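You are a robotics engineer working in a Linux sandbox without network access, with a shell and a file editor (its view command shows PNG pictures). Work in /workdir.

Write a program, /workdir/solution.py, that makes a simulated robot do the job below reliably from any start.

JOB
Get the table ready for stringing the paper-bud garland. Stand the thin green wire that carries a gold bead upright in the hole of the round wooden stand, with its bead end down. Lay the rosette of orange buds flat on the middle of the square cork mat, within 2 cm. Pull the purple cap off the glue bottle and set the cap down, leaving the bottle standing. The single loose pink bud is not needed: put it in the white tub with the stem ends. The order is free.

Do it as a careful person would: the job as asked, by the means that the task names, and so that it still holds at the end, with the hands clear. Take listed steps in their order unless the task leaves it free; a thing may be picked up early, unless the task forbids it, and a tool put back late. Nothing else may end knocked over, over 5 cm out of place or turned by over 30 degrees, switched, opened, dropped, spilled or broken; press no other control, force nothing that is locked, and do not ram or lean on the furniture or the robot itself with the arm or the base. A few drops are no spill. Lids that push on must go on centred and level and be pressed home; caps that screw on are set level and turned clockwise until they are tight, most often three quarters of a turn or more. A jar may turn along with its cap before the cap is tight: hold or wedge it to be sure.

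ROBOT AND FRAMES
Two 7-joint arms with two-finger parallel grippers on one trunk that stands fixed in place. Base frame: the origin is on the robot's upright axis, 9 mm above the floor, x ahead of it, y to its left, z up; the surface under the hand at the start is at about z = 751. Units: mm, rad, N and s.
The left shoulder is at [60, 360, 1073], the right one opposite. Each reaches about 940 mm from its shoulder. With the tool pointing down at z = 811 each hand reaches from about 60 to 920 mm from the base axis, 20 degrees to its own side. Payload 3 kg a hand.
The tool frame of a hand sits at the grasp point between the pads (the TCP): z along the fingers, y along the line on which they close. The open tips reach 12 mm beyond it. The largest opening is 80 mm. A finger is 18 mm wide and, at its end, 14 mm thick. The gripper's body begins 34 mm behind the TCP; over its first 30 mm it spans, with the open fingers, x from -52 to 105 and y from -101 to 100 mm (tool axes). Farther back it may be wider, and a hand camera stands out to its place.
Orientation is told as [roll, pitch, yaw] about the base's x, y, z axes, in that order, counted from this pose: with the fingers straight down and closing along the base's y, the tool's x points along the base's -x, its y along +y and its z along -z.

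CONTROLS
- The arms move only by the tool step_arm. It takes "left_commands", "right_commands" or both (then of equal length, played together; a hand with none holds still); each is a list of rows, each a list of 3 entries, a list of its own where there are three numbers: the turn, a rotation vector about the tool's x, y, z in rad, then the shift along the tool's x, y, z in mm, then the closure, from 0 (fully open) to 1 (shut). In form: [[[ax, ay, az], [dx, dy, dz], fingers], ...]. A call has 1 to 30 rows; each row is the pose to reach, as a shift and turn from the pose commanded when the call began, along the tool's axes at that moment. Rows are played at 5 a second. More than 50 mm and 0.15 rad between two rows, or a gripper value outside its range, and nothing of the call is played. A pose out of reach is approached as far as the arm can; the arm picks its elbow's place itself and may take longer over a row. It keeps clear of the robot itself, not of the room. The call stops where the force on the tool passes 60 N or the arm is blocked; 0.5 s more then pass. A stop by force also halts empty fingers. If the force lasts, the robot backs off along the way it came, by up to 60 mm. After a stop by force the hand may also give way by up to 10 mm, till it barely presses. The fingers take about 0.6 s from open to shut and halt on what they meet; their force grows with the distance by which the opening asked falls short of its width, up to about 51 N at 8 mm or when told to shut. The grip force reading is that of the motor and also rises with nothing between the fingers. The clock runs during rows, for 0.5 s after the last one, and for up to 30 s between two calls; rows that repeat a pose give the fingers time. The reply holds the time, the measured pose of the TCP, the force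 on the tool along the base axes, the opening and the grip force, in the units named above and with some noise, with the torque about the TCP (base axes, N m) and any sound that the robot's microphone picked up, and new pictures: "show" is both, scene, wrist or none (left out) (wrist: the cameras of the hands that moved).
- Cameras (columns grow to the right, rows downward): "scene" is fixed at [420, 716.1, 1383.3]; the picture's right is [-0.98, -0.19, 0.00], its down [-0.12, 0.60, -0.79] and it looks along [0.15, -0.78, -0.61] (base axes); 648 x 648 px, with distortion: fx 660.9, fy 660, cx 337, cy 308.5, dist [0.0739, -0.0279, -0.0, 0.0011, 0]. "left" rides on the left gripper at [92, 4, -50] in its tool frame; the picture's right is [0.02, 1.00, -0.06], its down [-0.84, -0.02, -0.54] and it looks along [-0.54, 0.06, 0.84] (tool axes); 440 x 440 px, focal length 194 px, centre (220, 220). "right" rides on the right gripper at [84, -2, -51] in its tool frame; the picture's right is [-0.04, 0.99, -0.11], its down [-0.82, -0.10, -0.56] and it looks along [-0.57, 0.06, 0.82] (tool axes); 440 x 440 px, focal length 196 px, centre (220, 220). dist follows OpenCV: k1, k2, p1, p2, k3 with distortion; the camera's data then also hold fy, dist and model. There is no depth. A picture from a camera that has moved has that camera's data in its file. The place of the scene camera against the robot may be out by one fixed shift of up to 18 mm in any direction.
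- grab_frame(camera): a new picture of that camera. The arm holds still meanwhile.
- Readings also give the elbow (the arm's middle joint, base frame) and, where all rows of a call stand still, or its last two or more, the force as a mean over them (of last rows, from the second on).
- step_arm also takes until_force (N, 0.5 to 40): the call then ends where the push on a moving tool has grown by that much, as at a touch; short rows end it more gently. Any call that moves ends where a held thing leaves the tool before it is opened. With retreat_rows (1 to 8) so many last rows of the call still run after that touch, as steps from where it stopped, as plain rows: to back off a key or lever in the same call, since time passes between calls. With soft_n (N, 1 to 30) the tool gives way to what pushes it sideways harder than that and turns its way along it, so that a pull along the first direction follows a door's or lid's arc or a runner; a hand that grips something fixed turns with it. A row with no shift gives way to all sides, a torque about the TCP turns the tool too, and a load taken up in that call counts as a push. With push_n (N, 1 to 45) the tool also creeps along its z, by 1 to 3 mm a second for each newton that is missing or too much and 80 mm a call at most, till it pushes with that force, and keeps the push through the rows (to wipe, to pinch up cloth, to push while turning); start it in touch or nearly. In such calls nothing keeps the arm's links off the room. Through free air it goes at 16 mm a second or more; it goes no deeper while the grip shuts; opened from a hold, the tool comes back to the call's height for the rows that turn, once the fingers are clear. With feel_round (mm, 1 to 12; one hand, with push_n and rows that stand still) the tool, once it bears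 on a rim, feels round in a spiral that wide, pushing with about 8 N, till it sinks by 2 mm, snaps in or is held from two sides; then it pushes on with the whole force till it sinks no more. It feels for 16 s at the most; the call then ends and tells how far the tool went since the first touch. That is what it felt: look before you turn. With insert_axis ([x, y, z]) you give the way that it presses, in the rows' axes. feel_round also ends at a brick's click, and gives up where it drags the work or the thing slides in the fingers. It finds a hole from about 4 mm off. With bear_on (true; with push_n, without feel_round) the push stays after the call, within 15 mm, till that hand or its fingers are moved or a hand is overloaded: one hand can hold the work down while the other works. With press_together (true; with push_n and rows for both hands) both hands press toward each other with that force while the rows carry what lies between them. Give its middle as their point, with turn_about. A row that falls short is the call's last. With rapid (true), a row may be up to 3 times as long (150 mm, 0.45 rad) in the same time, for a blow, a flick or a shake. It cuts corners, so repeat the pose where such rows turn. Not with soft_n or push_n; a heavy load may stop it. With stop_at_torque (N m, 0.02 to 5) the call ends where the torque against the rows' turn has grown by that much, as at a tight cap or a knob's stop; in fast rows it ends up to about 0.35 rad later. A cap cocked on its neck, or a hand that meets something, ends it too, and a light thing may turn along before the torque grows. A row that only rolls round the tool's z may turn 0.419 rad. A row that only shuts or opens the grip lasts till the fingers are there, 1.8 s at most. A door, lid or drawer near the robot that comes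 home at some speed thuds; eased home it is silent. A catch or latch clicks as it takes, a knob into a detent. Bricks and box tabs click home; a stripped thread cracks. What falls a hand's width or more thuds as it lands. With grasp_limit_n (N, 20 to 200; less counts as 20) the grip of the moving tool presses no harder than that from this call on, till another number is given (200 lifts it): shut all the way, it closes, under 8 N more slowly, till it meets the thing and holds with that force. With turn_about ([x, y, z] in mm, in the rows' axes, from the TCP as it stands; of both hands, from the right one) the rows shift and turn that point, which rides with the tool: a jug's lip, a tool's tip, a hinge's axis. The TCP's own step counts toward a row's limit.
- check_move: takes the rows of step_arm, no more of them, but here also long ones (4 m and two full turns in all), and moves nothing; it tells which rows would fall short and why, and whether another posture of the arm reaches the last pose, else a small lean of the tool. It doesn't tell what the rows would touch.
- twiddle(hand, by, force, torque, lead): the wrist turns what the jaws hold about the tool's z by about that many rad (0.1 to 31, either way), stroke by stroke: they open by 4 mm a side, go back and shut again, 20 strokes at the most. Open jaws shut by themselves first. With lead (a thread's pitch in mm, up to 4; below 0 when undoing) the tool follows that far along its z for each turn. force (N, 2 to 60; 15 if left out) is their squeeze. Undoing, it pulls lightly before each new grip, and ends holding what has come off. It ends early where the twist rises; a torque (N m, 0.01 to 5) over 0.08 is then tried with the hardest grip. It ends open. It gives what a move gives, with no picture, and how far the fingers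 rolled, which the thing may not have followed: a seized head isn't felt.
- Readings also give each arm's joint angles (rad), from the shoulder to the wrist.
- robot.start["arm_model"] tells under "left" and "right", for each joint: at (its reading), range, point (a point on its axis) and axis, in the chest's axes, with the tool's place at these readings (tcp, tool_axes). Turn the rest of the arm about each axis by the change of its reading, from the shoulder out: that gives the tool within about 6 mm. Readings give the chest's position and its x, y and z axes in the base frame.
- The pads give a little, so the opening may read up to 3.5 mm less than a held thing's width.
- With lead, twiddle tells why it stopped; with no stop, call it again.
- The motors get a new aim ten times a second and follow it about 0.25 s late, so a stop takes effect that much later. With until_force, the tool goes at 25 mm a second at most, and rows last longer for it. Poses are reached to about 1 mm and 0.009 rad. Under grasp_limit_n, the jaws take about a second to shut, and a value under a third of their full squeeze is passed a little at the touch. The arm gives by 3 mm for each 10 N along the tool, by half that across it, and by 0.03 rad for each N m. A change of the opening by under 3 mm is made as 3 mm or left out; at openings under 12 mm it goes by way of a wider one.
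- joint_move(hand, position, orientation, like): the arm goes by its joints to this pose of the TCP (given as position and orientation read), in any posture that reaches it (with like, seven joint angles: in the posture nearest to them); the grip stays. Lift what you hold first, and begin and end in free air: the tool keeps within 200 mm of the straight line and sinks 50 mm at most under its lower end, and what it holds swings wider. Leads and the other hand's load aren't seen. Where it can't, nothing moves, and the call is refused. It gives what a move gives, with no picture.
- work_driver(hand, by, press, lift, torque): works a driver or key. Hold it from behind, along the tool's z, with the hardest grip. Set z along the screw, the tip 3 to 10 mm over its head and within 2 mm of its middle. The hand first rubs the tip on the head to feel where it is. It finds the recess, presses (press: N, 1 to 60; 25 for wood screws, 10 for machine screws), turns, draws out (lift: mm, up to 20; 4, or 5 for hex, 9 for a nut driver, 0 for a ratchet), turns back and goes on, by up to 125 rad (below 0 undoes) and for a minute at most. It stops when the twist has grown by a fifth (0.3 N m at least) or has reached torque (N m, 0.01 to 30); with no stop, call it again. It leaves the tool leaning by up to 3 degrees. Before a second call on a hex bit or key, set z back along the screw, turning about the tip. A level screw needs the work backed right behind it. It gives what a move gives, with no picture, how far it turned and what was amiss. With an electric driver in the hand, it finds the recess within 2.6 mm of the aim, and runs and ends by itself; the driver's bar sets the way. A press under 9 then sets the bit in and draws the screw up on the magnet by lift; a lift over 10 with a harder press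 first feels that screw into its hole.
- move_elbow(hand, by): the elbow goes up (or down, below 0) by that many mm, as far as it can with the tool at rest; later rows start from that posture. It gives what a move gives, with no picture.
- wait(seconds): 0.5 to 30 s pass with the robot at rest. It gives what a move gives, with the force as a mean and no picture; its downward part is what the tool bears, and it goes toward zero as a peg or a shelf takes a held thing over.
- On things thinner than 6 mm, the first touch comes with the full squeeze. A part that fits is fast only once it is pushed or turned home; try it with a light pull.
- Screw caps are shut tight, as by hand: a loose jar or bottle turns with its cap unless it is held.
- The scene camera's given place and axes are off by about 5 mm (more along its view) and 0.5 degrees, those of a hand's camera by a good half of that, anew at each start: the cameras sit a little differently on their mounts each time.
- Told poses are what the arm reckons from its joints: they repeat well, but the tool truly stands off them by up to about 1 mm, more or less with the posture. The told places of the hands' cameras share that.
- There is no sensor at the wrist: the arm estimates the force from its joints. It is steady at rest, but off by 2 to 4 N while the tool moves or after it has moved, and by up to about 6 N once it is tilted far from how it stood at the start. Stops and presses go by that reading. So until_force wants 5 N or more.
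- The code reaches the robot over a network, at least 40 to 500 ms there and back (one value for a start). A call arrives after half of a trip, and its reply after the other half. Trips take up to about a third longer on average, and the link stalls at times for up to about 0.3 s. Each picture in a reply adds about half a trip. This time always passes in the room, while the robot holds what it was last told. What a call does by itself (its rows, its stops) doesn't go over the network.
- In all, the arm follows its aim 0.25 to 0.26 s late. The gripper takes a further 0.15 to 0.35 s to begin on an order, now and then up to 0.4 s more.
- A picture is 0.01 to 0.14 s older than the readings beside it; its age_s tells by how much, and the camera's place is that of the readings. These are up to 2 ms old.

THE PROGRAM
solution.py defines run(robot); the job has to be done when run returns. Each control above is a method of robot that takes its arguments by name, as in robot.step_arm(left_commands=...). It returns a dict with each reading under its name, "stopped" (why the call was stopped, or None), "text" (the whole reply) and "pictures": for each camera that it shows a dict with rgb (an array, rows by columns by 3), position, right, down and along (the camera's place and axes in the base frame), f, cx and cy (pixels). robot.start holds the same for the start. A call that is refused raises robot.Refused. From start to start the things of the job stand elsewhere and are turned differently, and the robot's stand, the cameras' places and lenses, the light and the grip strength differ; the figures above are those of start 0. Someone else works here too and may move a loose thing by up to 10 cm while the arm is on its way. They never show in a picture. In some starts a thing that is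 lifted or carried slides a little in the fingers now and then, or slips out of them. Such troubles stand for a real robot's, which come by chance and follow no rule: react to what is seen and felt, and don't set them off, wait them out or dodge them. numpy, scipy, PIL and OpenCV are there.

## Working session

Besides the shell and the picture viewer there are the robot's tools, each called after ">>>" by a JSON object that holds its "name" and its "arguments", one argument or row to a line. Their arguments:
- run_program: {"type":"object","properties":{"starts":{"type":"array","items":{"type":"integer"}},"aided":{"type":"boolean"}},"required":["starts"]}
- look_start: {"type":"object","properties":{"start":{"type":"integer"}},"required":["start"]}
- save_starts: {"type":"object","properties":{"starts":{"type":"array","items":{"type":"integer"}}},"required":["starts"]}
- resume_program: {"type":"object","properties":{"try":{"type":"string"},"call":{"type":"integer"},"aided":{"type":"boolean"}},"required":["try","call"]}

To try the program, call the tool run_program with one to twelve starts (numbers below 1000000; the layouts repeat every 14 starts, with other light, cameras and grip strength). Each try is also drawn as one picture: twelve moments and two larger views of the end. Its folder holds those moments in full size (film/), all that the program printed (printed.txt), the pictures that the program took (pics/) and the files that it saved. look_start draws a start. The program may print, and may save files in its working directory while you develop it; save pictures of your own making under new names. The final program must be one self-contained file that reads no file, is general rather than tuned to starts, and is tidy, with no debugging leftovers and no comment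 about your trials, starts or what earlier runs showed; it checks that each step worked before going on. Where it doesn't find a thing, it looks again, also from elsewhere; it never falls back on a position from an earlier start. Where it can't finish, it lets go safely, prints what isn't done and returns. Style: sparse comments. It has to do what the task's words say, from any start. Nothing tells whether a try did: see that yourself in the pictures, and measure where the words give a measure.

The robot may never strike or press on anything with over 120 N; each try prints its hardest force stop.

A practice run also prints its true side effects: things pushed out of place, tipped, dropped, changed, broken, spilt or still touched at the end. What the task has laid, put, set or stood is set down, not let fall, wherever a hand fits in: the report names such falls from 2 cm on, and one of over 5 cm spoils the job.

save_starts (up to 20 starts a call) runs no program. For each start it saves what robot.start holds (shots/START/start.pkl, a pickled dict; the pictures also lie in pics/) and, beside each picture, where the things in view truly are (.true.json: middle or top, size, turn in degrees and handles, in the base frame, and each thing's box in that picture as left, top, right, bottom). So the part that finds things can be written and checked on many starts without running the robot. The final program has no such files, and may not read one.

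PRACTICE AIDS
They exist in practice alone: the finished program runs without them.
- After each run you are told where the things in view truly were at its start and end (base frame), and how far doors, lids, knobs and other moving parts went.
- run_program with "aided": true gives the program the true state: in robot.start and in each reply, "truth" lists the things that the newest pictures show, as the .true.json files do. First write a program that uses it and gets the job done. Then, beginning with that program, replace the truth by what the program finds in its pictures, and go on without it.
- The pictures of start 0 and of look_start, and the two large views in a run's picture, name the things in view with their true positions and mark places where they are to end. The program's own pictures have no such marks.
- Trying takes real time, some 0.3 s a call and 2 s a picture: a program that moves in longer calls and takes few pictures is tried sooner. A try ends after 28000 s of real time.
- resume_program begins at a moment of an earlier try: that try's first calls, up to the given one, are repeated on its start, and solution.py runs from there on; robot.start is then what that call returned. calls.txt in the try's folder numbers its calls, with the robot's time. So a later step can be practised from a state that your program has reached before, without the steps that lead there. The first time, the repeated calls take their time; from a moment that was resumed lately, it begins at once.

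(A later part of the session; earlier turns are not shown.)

```bash
cd /workdir; mkdir -p dev view; cat > dev/tab.py <<'E'
import json,sys,pickle
for s in range(20):
    d=json.load(open(f'shots/{s}/pics/000_scene.true.json'))['things']
    st=pickle.load(open(f'shots/{s}/start.pkl','rb'))
    print('==',s, 'L',st['left_position'],st['left_orientation'],'R',st['right_position'],st['right_orientation'],'scene',st['pictures']['scene']['position'], 'chest',st['chest position'])
    for t in d:
        if 'centre' in t and 'size' in t and t['name'] not in('medium-stemmed paper bud','steel tray'):
            if t['name']=='bud rosette' and t['centre'][0]>790 and t['centre'][1]<-150: continue
            print('   ',t['name'],t['centre'],t['size'],t['yaw'],t['tilt'],t['foot_top_z'])
E
python3 dev/tab.py
```

```text
== 0 L [513.8, 253.3, 1113.2] [0.0, 0.0, 0.0] R [619.2, -255.8, 1078.5] [0.0, 0.0, 0.0] scene [ 420.   716.1 1383.3] chest [0.1, 0.0, 1073.1]
    garland wire [477.0, 67.0, 755.0] [12.0, 12.0, 140.0] -72.0 93 [746.0, 765.0]
    wire stand [920.0, -63.0, 765.0] [70.0, 70.0, 28.0] 115.0 0 [751.0, 779.0]
    bud rosette [568.0, -71.0, 755.0] [53.0, 53.0, 8.0] -78.0 0 [751.0, 759.0]
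    glue bottle [809.0, -97.0, 813.0] [39.0, 39.0, 124.0] 62.0 0 [751.0, 875.0]
    dyed paper bud [493.0, 314.0, 754.0] [33.0, 7.0, 7.0] -68.0 7 [748.0, 759.0]
    white tub [713.0, 153.0, 767.0] [102.0, 145.0, 32.0] -98.0 0 [751.0, 783.0]
    awl [618.0, -356.0, 758.0] [120.0, 22.0, 22.0] -92.0 7 [740.0, 776.0]
    glue cap [809.0, -97.0, 867.0] [13.0, 11.0, 24.0] 62.0 0 [855.0, 879.0]
    cork mat [670.0, -25.0, 754.0] [100.0, 100.0, 6.0] -88.0 0 [751.0, 757.0]
== 1 L [512.8, 173.2, 1033.4] [0.0, 0.0, -0.002] R [510.1, -206.0, 1081.4] [0.0, 0.0, 0.0] scene [ 880.3  427.1 1569.8] chest [0.1, -0.1, 1073.0]
    garland wire [426.0, 105.0, 768.0] [12.0, 12.0, 140.0] -102.0 93 [759.0, 778.0]
    wire stand [857.0, 15.0, 778.0] [70.0, 70.0, 28.0] -86.0 0 [764.0, 792.0]
    bud rosette [391.0, -43.0, 768.0] [53.0, 53.0, 8.0] 36.0 0 [764.0, 772.0]
    glue bottle [749.0, -305.0, 826.0] [39.0, 39.0, 124.0] 161.0 0 [764.0, 888.0]
    dyed paper bud [428.0, 307.0, 767.0] [33.0, 7.0, 7.0] -49.0 7 [761.0, 772.0]
    white tub [639.0, 212.0, 780.0] [102.0, 145.0, 32.0] -80.0 0 [764.0, 796.0]
    awl [588.0, -311.0, 772.0] [120.0, 22.0, 22.0] -89.0 7 [754.0, 789.0]
    cork mat [612.0, 15.0, 767.0] [100.0, 100.0, 6.0] -76.0 0 [764.0, 770.0]
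    glue cap [749.0, -305.0, 880.0] [13.0, 11.0, 24.0] 161.0 0 [868.0, 892.0]
    white card disc [716.0, 148.0, 764.0] [22.0, 22.0, 1.0] -89.0 0 [764.0, 765.0]
    white card disc [720.0, 138.0, 765.0] [25.0, 24.0, 1.0] -89.0 2 [764.0, 766.0]
    white card disc [715.0, 103.0, 765.0] [26.0, 26.0, 1.0] -48.0 0 [764.0, 765.0]
    printed card disc [757.0, 173.0, 764.0] [24.0, 24.0, 1.0] -64.0 0 [764.0, 765.0]
    short-stemmed paper bud [742.0, 307.0, 772.0] [21.0, 7.0, 7.0] -107.0 6 [768.0, 777.0]
    white card disc [773.0, 125.0, 765.0] [25.0, 25.0, 1.0] -72.0 2 [764.0, 766.0]
== 2 L [556.9, 163.2, 1126.5] [0.001, 0.0, 0.0] R [497.6, -280.8, 1126.4] [0.0, 0.0, 0.0] scene [1073.2 -119.9 1608.8] chest [0.2, 0.0, 1073.0]
    garland wire [465.0, 61.0, 771.0] [12.0, 12.0, 140.0] -105.0 93 [761.0, 780.0]
    wire stand [912.0, -39.0, 780.0] [70.0, 70.0, 28.0] 3.0 0 [766.0, 794.0]
    bud rosette [372.0, -15.0, 771.0] [53.0, 53.0, 8.0] 68.0 0 [766.0, 775.0]
    glue bottle [717.0, -255.0, 828.0] [39.0, 39.0, 124.0] -129.0 0 [766.0, 890.0]
    dyed paper bud [598.0, 367.0, 769.0] [33.0, 7.0, 7.0] 126.0 7 [763.0, 775.0]
    white tub [729.0, 119.0, 782.0] [102.0, 145.0, 32.0] -86.0 0 [766.0, 798.0]
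    glue cap [717.0, -255.0, 882.0] [13.0, 11.0, 24.0] -129.0 0 [870.0, 894.0]
    awl [639.0, -398.0, 774.0] [120.0, 22.0, 22.0] -148.0 7 [756.0, 792.0]
    long-stemmed paper bud [785.0, 253.0, 774.0] [31.0, 7.0, 7.0] -19.0 7 [768.0, 779.0]
    short-stemmed paper bud [804.0, 214.0, 775.0] [21.0, 7.0, 7.0] -113.0 6 [770.0, 779.0]
    cork mat [672.0, -60.0, 769.0] [100.0, 100.0, 6.0] -111.0 0 [766.0, 772.0]
    white card disc [769.0, 21.0, 767.0] [25.0, 25.0, 1.0] -90.0 0 [766.0, 767.0]
    short-stemmed paper bud [825.0, 217.0, 774.0] [22.0, 7.0, 7.0] -24.0 134 [768.0, 781.0]
== 3 L [500.3, 181.1, 1043.2] [0.001, 0.002, 0.0] R [603.9, -212.9, 1033.1] [0.0, 0.0, 0.0] scene [1006.5  492.5 1500.2] chest [0.1, 0.0, 1073.0]
    garland wire [456.0, 92.0, 769.0] [12.0, 12.0, 140.0] -104.0 93 [759.0, 778.0]
    wire stand [825.0, -27.0, 779.0] [70.0, 70.0, 28.0] 11.0 0 [765.0, 793.0]
    bud rosette [592.0, -114.0, 769.0] [53.0, 53.0, 8.0] 45.0 0 [765.0, 773.0]
    glue bottle [672.0, -166.0, 827.0] [39.0, 39.0, 124.0] -162.0 0 [765.0, 889.0]
    dyed paper bud [496.0, 396.0, 767.0] [33.0, 7.0, 7.0] 109.0 7 [761.0, 773.0]
    white tub [699.0, 212.0, 781.0] [102.0, 145.0, 32.0] -82.0 0 [765.0, 797.0]
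    glue cap [672.0, -166.0, 880.0] [13.0, 11.0, 24.0] -162.0 0 [868.0, 892.0]
    awl [660.0, -308.0, 772.0] [120.0, 22.0, 22.0] -85.0 7 [754.0, 790.0]
    cork mat [670.0, 22.0, 768.0] [100.0, 100.0, 6.0] -92.0 0 [765.0, 771.0]
    white card disc [723.0, 109.0, 765.0] [25.0, 24.0, 1.0] -83.0 0 [765.0, 765.0]
    bud rosette [850.0, -126.0, 773.0] [53.0, 53.0, 8.0] -85.0 0 [769.0, 777.0]
    white card disc [756.0, 159.0, 765.0] [22.0, 22.0, 1.0] -85.0 0 [765.0, 765.0]
    white card disc [752.0, 97.0, 765.0] [25.0, 25.0, 1.0] -76.0 0 [765.0, 765.0]
    white card disc [762.0, 123.0, 765.0] [24.0, 24.0, 1.0] -92.0 0 [765.0, 765.0]
== 4 L [584.6, 199.2, 1123.1] [0.002, 0.0, -0.002] R [582.9, -295.2, 1024.9] [0.0, 0.0, 0.0] scene [1148.1  323.8 1452.7] chest [-0.0, -0.1, 1072.9]
    garland wire [486.0, 52.0, 770.0] [12.0, 12.0, 140.0] -86.0 93 [761.0, 780.0]
    wire stand [915.0, 20.0, 780.0] [70.0, 70.0, 28.0] -117.0 0 [766.0, 794.0]
    bud rosette [449.0, -54.0, 770.0] [53.0, 53.0, 8.0] 6.0 0 [766.0, 774.0]
    glue bottle [643.0, -230.0, 828.0] [39.0, 39.0, 124.0] 83.0 0 [766.0, 890.0]
    dyed paper bud [601.0, 242.0, 769.0] [33.0, 7.0, 7.0] -126.0 7 [763.0, 774.0]
    white tub [713.0, 152.0, 782.0] [102.0, 145.0, 32.0] -90.0 0 [766.0, 798.0]
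    glue cap [643.0, -230.0, 882.0] [13.0, 11.0, 24.0] 83.0 0 [870.0, 894.0]
    awl [661.0, -370.0, 774.0] [120.0, 22.0, 22.0] -88.0 7 [756.0, 792.0]
    cork mat [690.0, -24.0, 769.0] [100.0, 100.0, 6.0] -95.0 0 [766.0, 772.0]
    long-stemmed paper bud [782.0, 287.0, 774.0] [31.0, 7.0, 7.0] -12.0 7 [768.0, 779.0]
== 5 L [482.3, 272.0, 1097.9] [0.0, 0.0, 0.0] R [641.9, -138.2, 1064.6] [0.0, 0.0, 0.0] scene [ 940.9  824.7 1625.1] chest [-0.0, -0.2, 1073.0]
    garland wire [403.0, 131.0, 772.0] [12.0, 12.0, 140.0] -84.0 93 [762.0, 782.0]
    wire stand [585.0, -78.0, 782.0] [70.0, 70.0, 28.0] -19.0 0 [768.0, 796.0]
    bud rosette [356.0, 35.0, 772.0] [53.0, 53.0, 8.0] 160.0 0 [768.0, 776.0]
    glue bottle [493.0, -19.0, 830.0] [39.0, 39.0, 124.0] -78.0 0 [768.0, 892.0]
    dyed paper bud [522.0, 290.0, 770.0] [33.0, 7.0, 7.0] -30.0 7 [765.0, 776.0]
    white tub [649.0, 270.0, 784.0] [102.0, 145.0, 32.0] -87.0 0 [768.0, 800.0]
    glue cap [493.0, -19.0, 884.0] [13.0, 11.0, 24.0] -78.0 0 [872.0, 896.0]
    awl [550.0, -246.0, 775.0] [120.0, 22.0, 22.0] -88.0 7 [757.0, 793.0]
    bud rosette [798.0, -141.0, 776.0] [53.0, 53.0, 8.0] -67.0 0 [772.0, 780.0]
    bud rosette [791.0, -75.0, 776.0] [53.0, 53.0, 8.0] -84.0 0 [772.0, 780.0]
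    bud rosette [850.0, -70.0, 776.0] [53.0, 53.0, 8.0] -50.0 0 [772.0, 780.0]
    cork mat [617.0, 85.0, 771.0] [100.0, 100.0, 6.0] -70.0 0 [768.0, 774.0]
== 6 L [552.5, 121.3, 1081.7] [0.0, 0.0, 0.0] R [532.1, -276.5, 1084.3] [0.0, 0.0, 0.0] scene [ 551.8  548.4 1491.1] chest [0.1, -0.0, 1072.9]
    garland wire [397.0, 49.0, 759.0] [12.0, 12.0, 140.0] -74.0 93 [749.0, 769.0]
    wire stand [686.0, -168.0, 769.0] [70.0, 70.0, 28.0] -90.0 0 [755.0, 783.0]
    bud rosette [448.0, -36.0, 759.0] [53.0, 53.0, 8.0] -100.0 0 [755.0, 763.0]
    glue bottle [704.0, -327.0, 817.0] [39.0, 39.0, 124.0] -87.0 0 [755.0, 879.0]
    dyed paper bud [526.0, 229.0, 757.0] [33.0, 7.0, 7.0] -129.0 7 [751.0, 763.0]
    white tub [651.0, 140.0, 771.0] [102.0, 145.0, 32.0] -83.0 0 [755.0, 787.0]
    glue cap [704.0, -327.0, 870.0] [13.0, 11.0, 24.0] -87.0 0 [858.0, 882.0]
    awl [644.0, -368.0, 762.0] [120.0, 22.0, 22.0] -92.0 7 [744.0, 780.0]
    white card disc [702.0, 46.0, 755.0] [24.0, 24.0, 1.0] -123.0 0 [755.0, 755.0]
    cork mat [620.0, -48.0, 758.0] [100.0, 100.0, 6.0] -104.0 0 [755.0, 761.0]
    printed card disc [730.0, 103.0, 755.0] [24.0, 24.0, 1.0] -76.0 0 [755.0, 755.0]
    white card disc [709.0, 32.0, 755.0] [26.0, 26.0, 1.0] -116.0 2 [754.0, 756.0]
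    white card disc [708.0, 21.0, 756.0] [27.0, 26.0, 1.0] -116.0 3 [754.0, 757.0]
    printed card disc [710.0, 17.0, 757.0] [24.0, 24.0, 1.0] -116.0 3 [755.0, 758.0]
    white card disc [712.0, 20.0, 756.0] [25.0, 26.0, 1.0] -116.0 3 [755.0, 757.0]
== 7 L [517.0, 94.4, 1050.5] [0.0, -0.002, -0.002] R [518.6, -330.3, 1053.4] [0.0, 0.0, 0.0] scene [ 958.6  -88.1 1603.4] chest [0.1, 0.1, 1072.8]
    garland wire [348.0, -32.0, 770.0] [12.0, 12.0, 140.0] -99.0 93 [760.0, 780.0]
    wire stand [793.0, -48.0, 780.0] [70.0, 70.0, 28.0] 8.0 0 [766.0, 794.0]
    bud rosette [403.0, -100.0, 770.0] [53.0, 53.0, 8.0] -151.0 0 [766.0, 774.0]
    glue bottle [470.0, -207.0, 828.0] [39.0, 39.0, 124.0] 87.0 0 [766.0, 890.0]
    dyed paper bud [451.0, 142.0, 768.0] [33.0, 7.0, 7.0] -69.0 7 [763.0, 774.0]
    white tub [574.0, 59.0, 782.0] [102.0, 145.0, 32.0] -66.0 0 [766.0, 798.0]
    glue cap [470.0, -207.0, 881.0] [13.0, 11.0, 24.0] 87.0 0 [869.0, 893.0]
    awl [472.0, -431.0, 773.0] [120.0, 22.0, 22.0] -35.0 7 [755.0, 791.0]
    printed card disc [653.0, 84.0, 766.0] [24.0, 24.0, 1.0] -81.0 0 [766.0, 766.0]
    white card disc [624.0, -2.0, 766.0] [24.0, 25.0, 1.0] -73.0 0 [766.0, 767.0]
    white card disc [650.0, 17.0, 766.0] [23.0, 23.0, 1.0] -108.0 0 [766.0, 767.0]
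    white card disc [660.0, 12.0, 767.0] [24.0, 24.0, 1.0] -71.0 3 [766.0, 768.0]
    printed card disc [664.0, 10.0, 767.0] [25.0, 25.0, 1.0] -71.0 3 [766.0, 768.0]
    white card disc [627.0, -40.0, 766.0] [23.0, 22.0, 1.0] -58.0 0 [766.0, 766.0]
    printed card disc [655.0, -21.0, 766.0] [23.0, 24.0, 1.0] -140.0 0 [766.0, 766.0]
== 8 L [527.9, 260.9, 1059.0] [0.0, 0.0, -0.002] R [521.8, -218.9, 1027.3] [0.0, 0.0, 0.0] scene [ 871.  -646.3 1417.2] chest [-0.1, 0.0, 1073.0]
    garland wire [353.0, 48.0, 770.0] [12.0, 12.0, 140.0] -102.0 93 [760.0, 780.0]
    wire stand [892.0, 59.0, 780.0] [70.0, 70.0, 28.0] -121.0 0 [766.0, 794.0]
    bud rosette [381.0, 126.0, 770.0] [53.0, 53.0, 8.0] -54.0 0 [766.0, 774.0]
    glue bottle [562.0, -259.0, 828.0] [39.0, 39.0, 124.0] 0.0 0 [766.0, 890.0]
    dyed paper bud [409.0, 233.0, 768.0] [33.0, 7.0, 7.0] -37.0 7 [762.0, 774.0]
    white tub [627.0, 129.0, 782.0] [102.0, 145.0, 32.0] -92.0 0 [766.0, 798.0]
    glue cap [562.0, -259.0, 881.0] [13.0, 11.0, 24.0] 0.0 0 [869.0, 893.0]
    awl [496.0, -387.0, 773.0] [120.0, 22.0, 22.0] -93.0 7 [755.0, 791.0]
    cork mat [573.0, -63.0, 769.0] [100.0, 100.0, 6.0] -108.0 0 [766.0, 772.0]
    short-stemmed paper bud [649.0, 281.0, 774.0] [21.0, 7.0, 7.0] -148.0 6 [769.0, 778.0]
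    bud rosette [711.0, -236.0, 774.0] [53.0, 53.0, 8.0] -93.0 0 [770.0, 778.0]
    short-stemmed paper bud [680.0, 253.0, 775.0] [24.0, 7.0, 7.0] -47.0 7 [770.0, 780.0]
    bud rosette [708.0, -301.0, 774.0] [53.0, 53.0, 8.0] -76.0 0 [770.0, 778.0]
    short-stemmed paper bud [690.0, 266.0, 774.0] [22.0, 7.0, 7.0] -125.0 90 [768.0, 779.0]
== 9 L [575.9, 268.2, 1105.8] [0.002, 0.0, -0.002] R [626.3, -265.7, 1089.5] [0.0, 0.002, 0.0] scene [1107.7   60.8 1485.8] chest [-0.1, -0.1, 1073.0]
    garland wire [455.0, 17.0, 764.0] [12.0, 12.0, 140.0] -107.0 93 [755.0, 774.0]
    wire stand [604.0, -267.0, 774.0] [70.0, 70.0, 28.0] -1.0 0 [760.0, 788.0]
    bud rosette [420.0, -132.0, 764.0] [53.0, 53.0, 8.0] -96.0 0 [760.0, 768.0]
    glue bottle [520.0, -74.0, 822.0] [39.0, 39.0, 124.0] 98.0 0 [760.0, 884.0]
    dyed paper bud [553.0, 314.0, 763.0] [33.0, 7.0, 7.0] 89.0 7 [757.0, 768.0]
    white tub [675.0, 89.0, 776.0] [102.0, 145.0, 32.0] -70.0 0 [760.0, 792.0]
    glue cap [520.0, -74.0, 876.0] [13.0, 11.0, 24.0] 98.0 0 [864.0, 888.0]
    awl [562.0, -418.0, 767.0] [120.0, 22.0, 22.0] -95.0 7 [749.0, 785.0]
    bud rosette [782.0, -274.0, 768.0] [53.0, 53.0, 8.0] -95.0 0 [764.0, 772.0]
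    bud rosette [777.0, -340.0, 768.0] [53.0, 53.0, 8.0] -78.0 0 [764.0, 772.0]
    cork mat [630.0, -95.0, 763.0] [100.0, 100.0, 6.0] -96.0 0 [760.0, 766.0]
== 10 L [552.2, 299.2, 1074.3] [0.0, 0.002, 0.0] R [573.7, -196.2, 1028.3] [0.0, 0.0, 0.0] scene [1144.7  242.  1564.1] chest [-0.2, -0.1, 1073.1]
    garland wire [479.0, 90.0, 772.0] [12.0, 12.0, 140.0] -83.0 93 [763.0, 782.0]
    wire stand [938.0, 143.0, 782.0] [70.0, 70.0, 28.0] 125.0 0 [768.0, 796.0]
    bud rosette [586.0, 7.0, 772.0] [53.0, 53.0, 8.0] 89.0 0 [768.0, 776.0]
    glue bottle [612.0, -124.0, 830.0] [39.0, 39.0, 124.0] -11.0 0 [768.0, 892.0]
    dyed paper bud [568.0, 226.0, 771.0] [33.0, 7.0, 7.0] 120.0 7 [765.0, 776.0]
    white tub [709.0, 190.0, 784.0] [102.0, 145.0, 32.0] -74.0 0 [768.0, 800.0]
    glue cap [612.0, -124.0, 884.0] [13.0, 11.0, 24.0] -11.0 0 [872.0, 896.0]
    awl [657.0, -317.0, 775.0] [120.0, 22.0, 22.0] -86.0 7 [757.0, 793.0]
    cork mat [687.0, 11.0, 771.0] [100.0, 100.0, 6.0] -96.0 0 [768.0, 774.0]
    long-stemmed paper bud [756.0, 344.0, 775.0] [31.0, 7.0, 7.0] -11.0 7 [770.0, 781.0]
    short-stemmed paper bud [781.0, 307.0, 776.0] [21.0, 7.0, 7.0] -104.0 6 [771.0, 781.0]
== 11 L [521.1, 204.5, 1081.7] [0.0, 0.0, -0.002] R [613.6, -256.1, 1018.9] [0.0, 0.0, -0.002] scene [ 863.7  615.7 1476.6] chest [0.1, -0.0, 1073.0]
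    garland wire [387.0, 82.0, 764.0] [12.0, 12.0, 140.0] -100.0 93 [755.0, 774.0]
    wire stand [843.0, -60.0, 774.0] [70.0, 70.0, 28.0] -76.0 0 [760.0, 788.0]
    bud rosette [397.0, -120.0, 764.0] [53.0, 53.0, 8.0] 109.0 0 [760.0, 768.0]
    glue bottle [600.0, -110.0, 822.0] [39.0, 39.0, 124.0] -12.0 0 [760.0, 884.0]
    dyed paper bud [541.0, 341.0, 763.0] [33.0, 7.0, 7.0] 50.0 7 [757.0, 768.0]
    white tub [626.0, 215.0, 776.0] [102.0, 145.0, 32.0] -88.0 0 [760.0, 792.0]
    glue cap [600.0, -110.0, 876.0] [13.0, 11.0, 24.0] -12.0 0 [864.0, 888.0]
    awl [554.0, -329.0, 768.0] [120.0, 22.0, 22.0] -90.0 7 [750.0, 786.0]
    bud rosette [760.0, -232.0, 768.0] [53.0, 53.0, 8.0] -73.0 0 [764.0, 772.0]
    bud rosette [760.0, -166.0, 768.0] [53.0, 53.0, 8.0] -90.0 0 [764.0, 772.0]
    printed card disc [654.0, 126.0, 761.0] [23.0, 23.0, 1.0] -47.0 0 [760.0, 761.0]
== 12 L [545.5, 284.1, 1097.7] [0.0, 0.0, 0.002] R [623.1, -212.8, 1098.6] [0.0, 0.0, 0.0] scene [1122.6  -71.2 1634.6] chest [0.2, 0.1, 1072.9]
    garland wire [464.0, 136.0, 765.0] [12.0, 12.0, 140.0] -89.0 93 [755.0, 775.0]
    wire stand [851.0, 52.0, 775.0] [70.0, 70.0, 28.0] -100.0 0 [761.0, 789.0]
    bud rosette [443.0, 11.0, 765.0] [53.0, 53.0, 8.0] 97.0 0 [761.0, 769.0]
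    glue bottle [752.0, -287.0, 823.0] [39.0, 39.0, 124.0] 159.0 0 [761.0, 885.0]
    dyed paper bud [394.0, 450.0, 763.0] [33.0, 7.0, 7.0] 47.0 7 [758.0, 769.0]
    white tub [673.0, 289.0, 777.0] [102.0, 145.0, 32.0] -93.0 0 [761.0, 793.0]
    glue cap [752.0, -287.0, 877.0] [13.0, 11.0, 24.0] 159.0 0 [865.0, 889.0]
    awl [661.0, -258.0, 768.0] [120.0, 22.0, 22.0] -84.0 7 [750.0, 786.0]
    long-stemmed paper bud [733.0, 407.0, 768.0] [31.0, 7.0, 7.0] -8.0 7 [763.0, 774.0]
    printed card disc [732.0, 190.0, 761.0] [24.0, 24.0, 1.0] -45.0 0 [761.0, 762.0]
    white card disc [747.0, 211.0, 761.0] [23.0, 23.0, 1.0] -84.0 0 [761.0, 762.0]
    short-stemmed paper bud [759.0, 371.0, 769.0] [21.0, 7.0, 7.0] -102.0 6 [764.0, 774.0]
    printed card disc [749.0, 180.0, 762.0] [24.0, 24.0, 1.0] -137.0 2 [761.0, 762.0]
== 13 L [628.0, 255.6, 1117.5] [-0.002, 0.0, 0.0] R [590.2, -344.5, 1125.5] [0.0, 0.0, 0.0] scene [ 414.8  659.6 1374.1] chest [-0.0, -0.1, 1073.0]
    garland wire [302.0, -11.0, 772.0] [12.0, 12.0, 140.0] -79.0 93 [762.0, 782.0]
    wire stand [516.0, -205.0, 782.0] [70.0, 70.0, 28.0] 60.0 0 [768.0, 796.0]
    bud rosette [345.0, -230.0, 772.0] [53.0, 53.0, 8.0] 97.0 0 [768.0, 776.0]
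    glue bottle [807.0, -136.0, 830.0] [39.0, 39.0, 124.0] -83.0 0 [768.0, 892.0]
    dyed paper bud [507.0, 204.0, 770.0] [33.0, 7.0, 7.0] -50.0 7 [764.0, 776.0]
    white tub [541.0, 100.0, 784.0] [102.0, 145.0, 32.0] -69.0 0 [768.0, 800.0]
    long-stemmed paper bud [617.0, 289.0, 775.0] [32.0, 7.0, 7.0] 132.0 7 [770.0, 781.0]
    long-stemmed paper bud [611.0, 225.0, 775.0] [31.0, 7.0, 7.0] -15.0 7 [770.0, 780.0]
== 14 L [593.5, 339.2, 1086.4] [0.002, 0.0, -0.002] R [551.4, -257.7, 1105.5] [0.0, 0.0, 0.0] scene [1107.5   28.6 1613.9] chest [0.0, -0.3, 1072.8]
    garland wire [477.0, 67.0, 755.0] [12.0, 12.0, 140.0] -72.0 93 [746.0, 765.0]
    wire stand [920.0, -63.0, 765.0] [70.0, 70.0, 28.0] 115.0 0 [751.0, 779.0]
    bud rosette [568.0, -71.0, 755.0] [53.0, 53.0, 8.0] -78.0 0 [751.0, 759.0]
    glue bottle [809.0, -97.0, 813.0] [39.0, 39.0, 124.0] 62.0 0 [751.0, 875.0]
    dyed paper bud [493.0, 314.0, 754.0] [33.0, 7.0, 7.0] -68.0 7 [748.0, 759.0]
    white tub [713.0, 153.0, 767.0] [102.0, 145.0, 32.0] -98.0 0 [751.0, 783.0]
    awl [618.0, -356.0, 758.0] [120.0, 22.0, 22.0] -92.0 7 [740.0, 776.0]
    long-stemmed paper bud [788.0, 290.0, 758.0] [31.0, 7.0, 7.0] -17.0 7 [753.0, 764.0]
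    steel dish [686.0, 518.0, 764.0] [91.0, 89.0, 26.0] -92.0 0 [751.0, 777.0]
    glue cap [809.0, -97.0, 867.0] [13.0, 11.0, 24.0] 62.0 0 [855.0, 879.0]
== 15 L [578.0, 282.8, 1028.8] [0.0, 0.0, 0.0] R [567.6, -263.9, 1060.5] [0.0, -0.002, 0.0] scene [1049.8  -87.9 1600.9] chest [0.0, -0.1, 1073.0]
    garland wire [426.0, 105.0, 768.0] [12.0, 12.0, 140.0] -102.0 93 [759.0, 778.0]
    wire stand [857.0, 15.0, 778.0] [70.0, 70.0, 28.0] -86.0 0 [764.0, 792.0]
    bud rosette [391.0, -43.0, 768.0] [53.0, 53.0, 8.0] 36.0 0 [764.0, 772.0]
    glue bottle [749.0, -305.0, 826.0] [39.0, 39.0, 124.0] 161.0 0 [764.0, 888.0]
    dyed paper bud [428.0, 307.0, 767.0] [33.0, 7.0, 7.0] -49.0 7 [761.0, 772.0]
    white tub [639.0, 212.0, 780.0] [102.0, 145.0, 32.0] -80.0 0 [764.0, 796.0]
    glue cap [749.0, -305.0, 880.0] [13.0, 11.0, 24.0] 161.0 0 [868.0, 892.0]
    awl [588.0, -311.0, 772.0] [120.0, 22.0, 22.0] -89.0 7 [754.0, 789.0]
    long-stemmed paper bud [719.0, 344.0, 772.0] [31.0, 7.0, 7.0] -13.0 7 [766.0, 777.0]
    short-stemmed paper bud [742.0, 307.0, 772.0] [21.0, 7.0, 7.0] -107.0 6 [768.0, 777.0]
    short-stemmed paper bud [763.0, 311.0, 772.0] [22.0, 7.0, 7.0] -18.0 134 [765.0, 779.0]
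    short-stemmed paper bud [764.0, 302.0, 772.0] [20.0, 7.0, 7.0] 153.0 12 [767.0, 778.0]
== 16 L [487.9, 231.8, 1041.7] [0.0, 0.002, 0.0] R [567.8, -284.3, 1030.2] [0.0, 0.0, 0.002] scene [1035.4  507.  1484.6] chest [-0.1, -0.0, 1072.9]
    garland wire [465.0, 61.0, 771.0] [12.0, 12.0, 140.0] -105.0 93 [761.0, 780.0]
    wire stand [912.0, -39.0, 780.0] [70.0, 70.0, 28.0] 3.0 0 [766.0, 794.0]
    bud rosette [372.0, -15.0, 771.0] [53.0, 53.0, 8.0] 68.0 0 [766.0, 775.0]
    glue bottle [717.0, -254.0, 828.0] [39.0, 39.0, 124.0] -129.0 0 [766.0, 890.0]
    dyed paper bud [598.0, 368.0, 769.0] [33.0, 7.0, 7.0] 126.0 7 [763.0, 775.0]
    white tub [729.0, 119.0, 782.0] [102.0, 145.0, 32.0] -86.0 0 [766.0, 798.0]
    glue cap [717.0, -254.0, 882.0] [13.0, 11.0, 24.0] -129.0 0 [870.0, 894.0]
    awl [639.0, -397.0, 774.0] [120.0, 22.0, 22.0] -148.0 7 [756.0, 792.0]
    cork mat [672.0, -60.0, 769.0] [100.0, 100.0, 6.0] -111.0 0 [766.0, 772.0]
    long-stemmed paper bud [785.0, 254.0, 774.0] [31.0, 7.0, 7.0] -19.0 7 [768.0, 779.0]
== 17 L [551.6, 301.8, 1042.2] [0.0, 0.002, 0.0] R [638.4, -248.2, 1092.1] [0.0, 0.0, 0.0] scene [1101.1 -375.6 1325.9] chest [-0.0, -0.1, 1073.0]
    garland wire [456.0, 92.0, 769.0] [12.0, 12.0, 140.0] -104.0 93 [759.0, 778.0]
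    wire stand [825.0, -27.0, 779.0] [70.0, 70.0, 28.0] 11.0 0 [765.0, 793.0]
    bud rosette [592.0, -114.0, 769.0] [53.0, 53.0, 8.0] 45.0 0 [765.0, 773.0]
    glue bottle [672.0, -166.0, 827.0] [39.0, 39.0, 124.0] -162.0 0 [765.0, 889.0]
    dyed paper bud [496.0, 396.0, 767.0] [33.0, 7.0, 7.0] 109.0 7 [761.0, 773.0]
    white tub [699.0, 212.0, 781.0] [102.0, 145.0, 32.0] -82.0 0 [765.0, 797.0]
    glue cap [672.0, -166.0, 880.0] [13.0, 11.0, 24.0] -162.0 0 [868.0, 892.0]
    awl [661.0, -308.0, 772.0] [120.0, 22.0, 22.0] -85.0 7 [754.0, 790.0]
    long-stemmed paper bud [746.0, 355.0, 772.0] [31.0, 7.0, 7.0] -9.0 7 [767.0, 777.0]
    short-stemmed paper bud [771.0, 319.0, 773.0] [21.0, 7.0, 7.0] -103.0 6 [768.0, 777.0]
    short-stemmed paper bud [792.0, 325.0, 772.0] [22.0, 7.0, 7.0] -14.0 134 [766.0, 779.0]
    short-stemmed paper bud [793.0, 317.0, 773.0] [20.0, 7.0, 7.0] 157.0 12 [767.0, 778.0]
    white card disc [756.0, 159.0, 765.0] [22.0, 22.0, 1.0] -85.0 0 [765.0, 765.0]
== 18 L [582.1, 229.4, 1101.9] [0.0, 0.0, -0.002] R [627.5, -265.6, 1039.4] [0.0, 0.0, 0.0] scene [1122.9 -106.2 1571.2] chest [0.1, 0.1, 1073.0]
    garland wire [486.0, 52.0, 770.0] [12.0, 12.0, 140.0] -86.0 93 [761.0, 780.0]
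    wire stand [915.0, 20.0, 780.0] [70.0, 70.0, 28.0] -117.0 0 [766.0, 794.0]
    bud rosette [449.0, -54.0, 770.0] [53.0, 53.0, 8.0] 6.0 0 [766.0, 774.0]
    glue bottle [643.0, -230.0, 828.0] [39.0, 39.0, 124.0] 83.0 0 [766.0, 890.0]
    dyed paper bud [601.0, 242.0, 769.0] [33.0, 7.0, 7.0] -126.0 7 [763.0, 774.0]
    white tub [713.0, 152.0, 782.0] [102.0, 145.0, 32.0] -90.0 0 [766.0, 798.0]
    glue cap [643.0, -230.0, 882.0] [13.0, 11.0, 24.0] 83.0 0 [870.0, 894.0]
    awl [661.0, -370.0, 774.0] [120.0, 22.0, 22.0] -88.0 7 [756.0, 792.0]
    cork mat [690.0, -24.0, 769.0] [100.0, 100.0, 6.0] -95.0 0 [766.0, 772.0]
    long-stemmed paper bud [782.0, 287.0, 774.0] [31.0, 7.0, 7.0] -12.0 7 [768.0, 779.0]
== 19 L [458.3, 319.6, 1095.8] [0.0, 0.0, 0.0] R [536.5, -135.0, 1105.7] [-0.002, -0.002, 0.002] scene [ 726.7 -527.5 1308.6] chest [0.3, 0.1, 1073.1]
    garland wire [403.0, 131.0, 772.0] [12.0, 12.0, 140.0] -84.0 93 [762.0, 782.0]
    wire stand [585.0, -78.0, 782.0] [70.0, 70.0, 28.0] -19.0 0 [768.0, 796.0]
    bud rosette [356.0, 35.0, 772.0] [53.0, 53.0, 8.0] 160.0 0 [768.0, 776.0]
    glue bottle [493.0, -19.0, 830.0] [39.0, 39.0, 124.0] -78.0 0 [768.0, 892.0]
    dyed paper bud [522.0, 290.0, 770.0] [33.0, 7.0, 7.0] -30.0 7 [765.0, 776.0]
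    white tub [649.0, 270.0, 784.0] [102.0, 145.0, 32.0] -87.0 0 [768.0, 800.0]
    glue cap [493.0, -19.0, 884.0] [13.0, 11.0, 24.0] -78.0 0 [872.0, 896.0]
    awl [550.0, -246.0, 775.0] [120.0, 22.0, 22.0] -88.0 7 [757.0, 793.0]
    cork mat [617.0, 85.0, 771.0] [100.0, 100.0, 6.0] -70.0 0 [768.0, 774.0]
    white card disc [692.0, 208.0, 768.0] [22.0, 23.0, 1.0] -84.0 0 [768.0, 769.0]
    long-stemmed paper bud [711.0, 435.0, 775.0] [31.0, 7.0, 7.0] 11.0 7 [770.0, 781.0]
    white card disc [688.0, 192.0, 769.0] [23.0, 22.0, 1.0] -84.0 2 [768.0, 769.0]
    bud rosette [791.0, -75.0, 776.0] [53.0, 53.0, 8.0] -84.0 0 [772.0, 780.0]
    bud rosette [798.0, -141.0, 776.0] [53.0, 53.0, 8.0] -67.0 0 [772.0, 780.0]
```

```bash
cd /workdir; cat > dev/mont.py <<'E'
import sys,cv2,numpy as np
def mont(files,out,cols,scale=1.0):
    ims=[cv2.imread(f) for f in files]
    ims=[cv2.resize(i,None,fx=scale,fy=scale,interpolation=cv2.INTER_CUBIC if scale>1 else cv2.INTER_AREA) for i in ims]
    h=max(i.shape[0] for i in ims);w=max(i.shape[1] for i in ims)
    rows=(len(ims)+cols-1)//cols
    M=np.zeros((rows*h,cols*w,3),np.uint8)
    for k,i in enumerate(ims):
        M[k//cols*h:k//cols*h+i.shape[0],k%cols*w:k%cols*w+i.shape[1]]=i
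    cv2.imwrite(out,M)
if __name__=='__main__':
    mont(sys.argv[4:],sys.argv[1],int(sys.argv[2]),float(sys.argv[3]))
E
python3 dev/mont.py view/a.png 3 1 shots/{0,1,2,3,4,5}/pics/000_scene.png; python3 dev/mont.py view/b.png 3 1 shots/{6,7,8,9,10,11}/pics/000_scene.png
```

```text
(no output)
```

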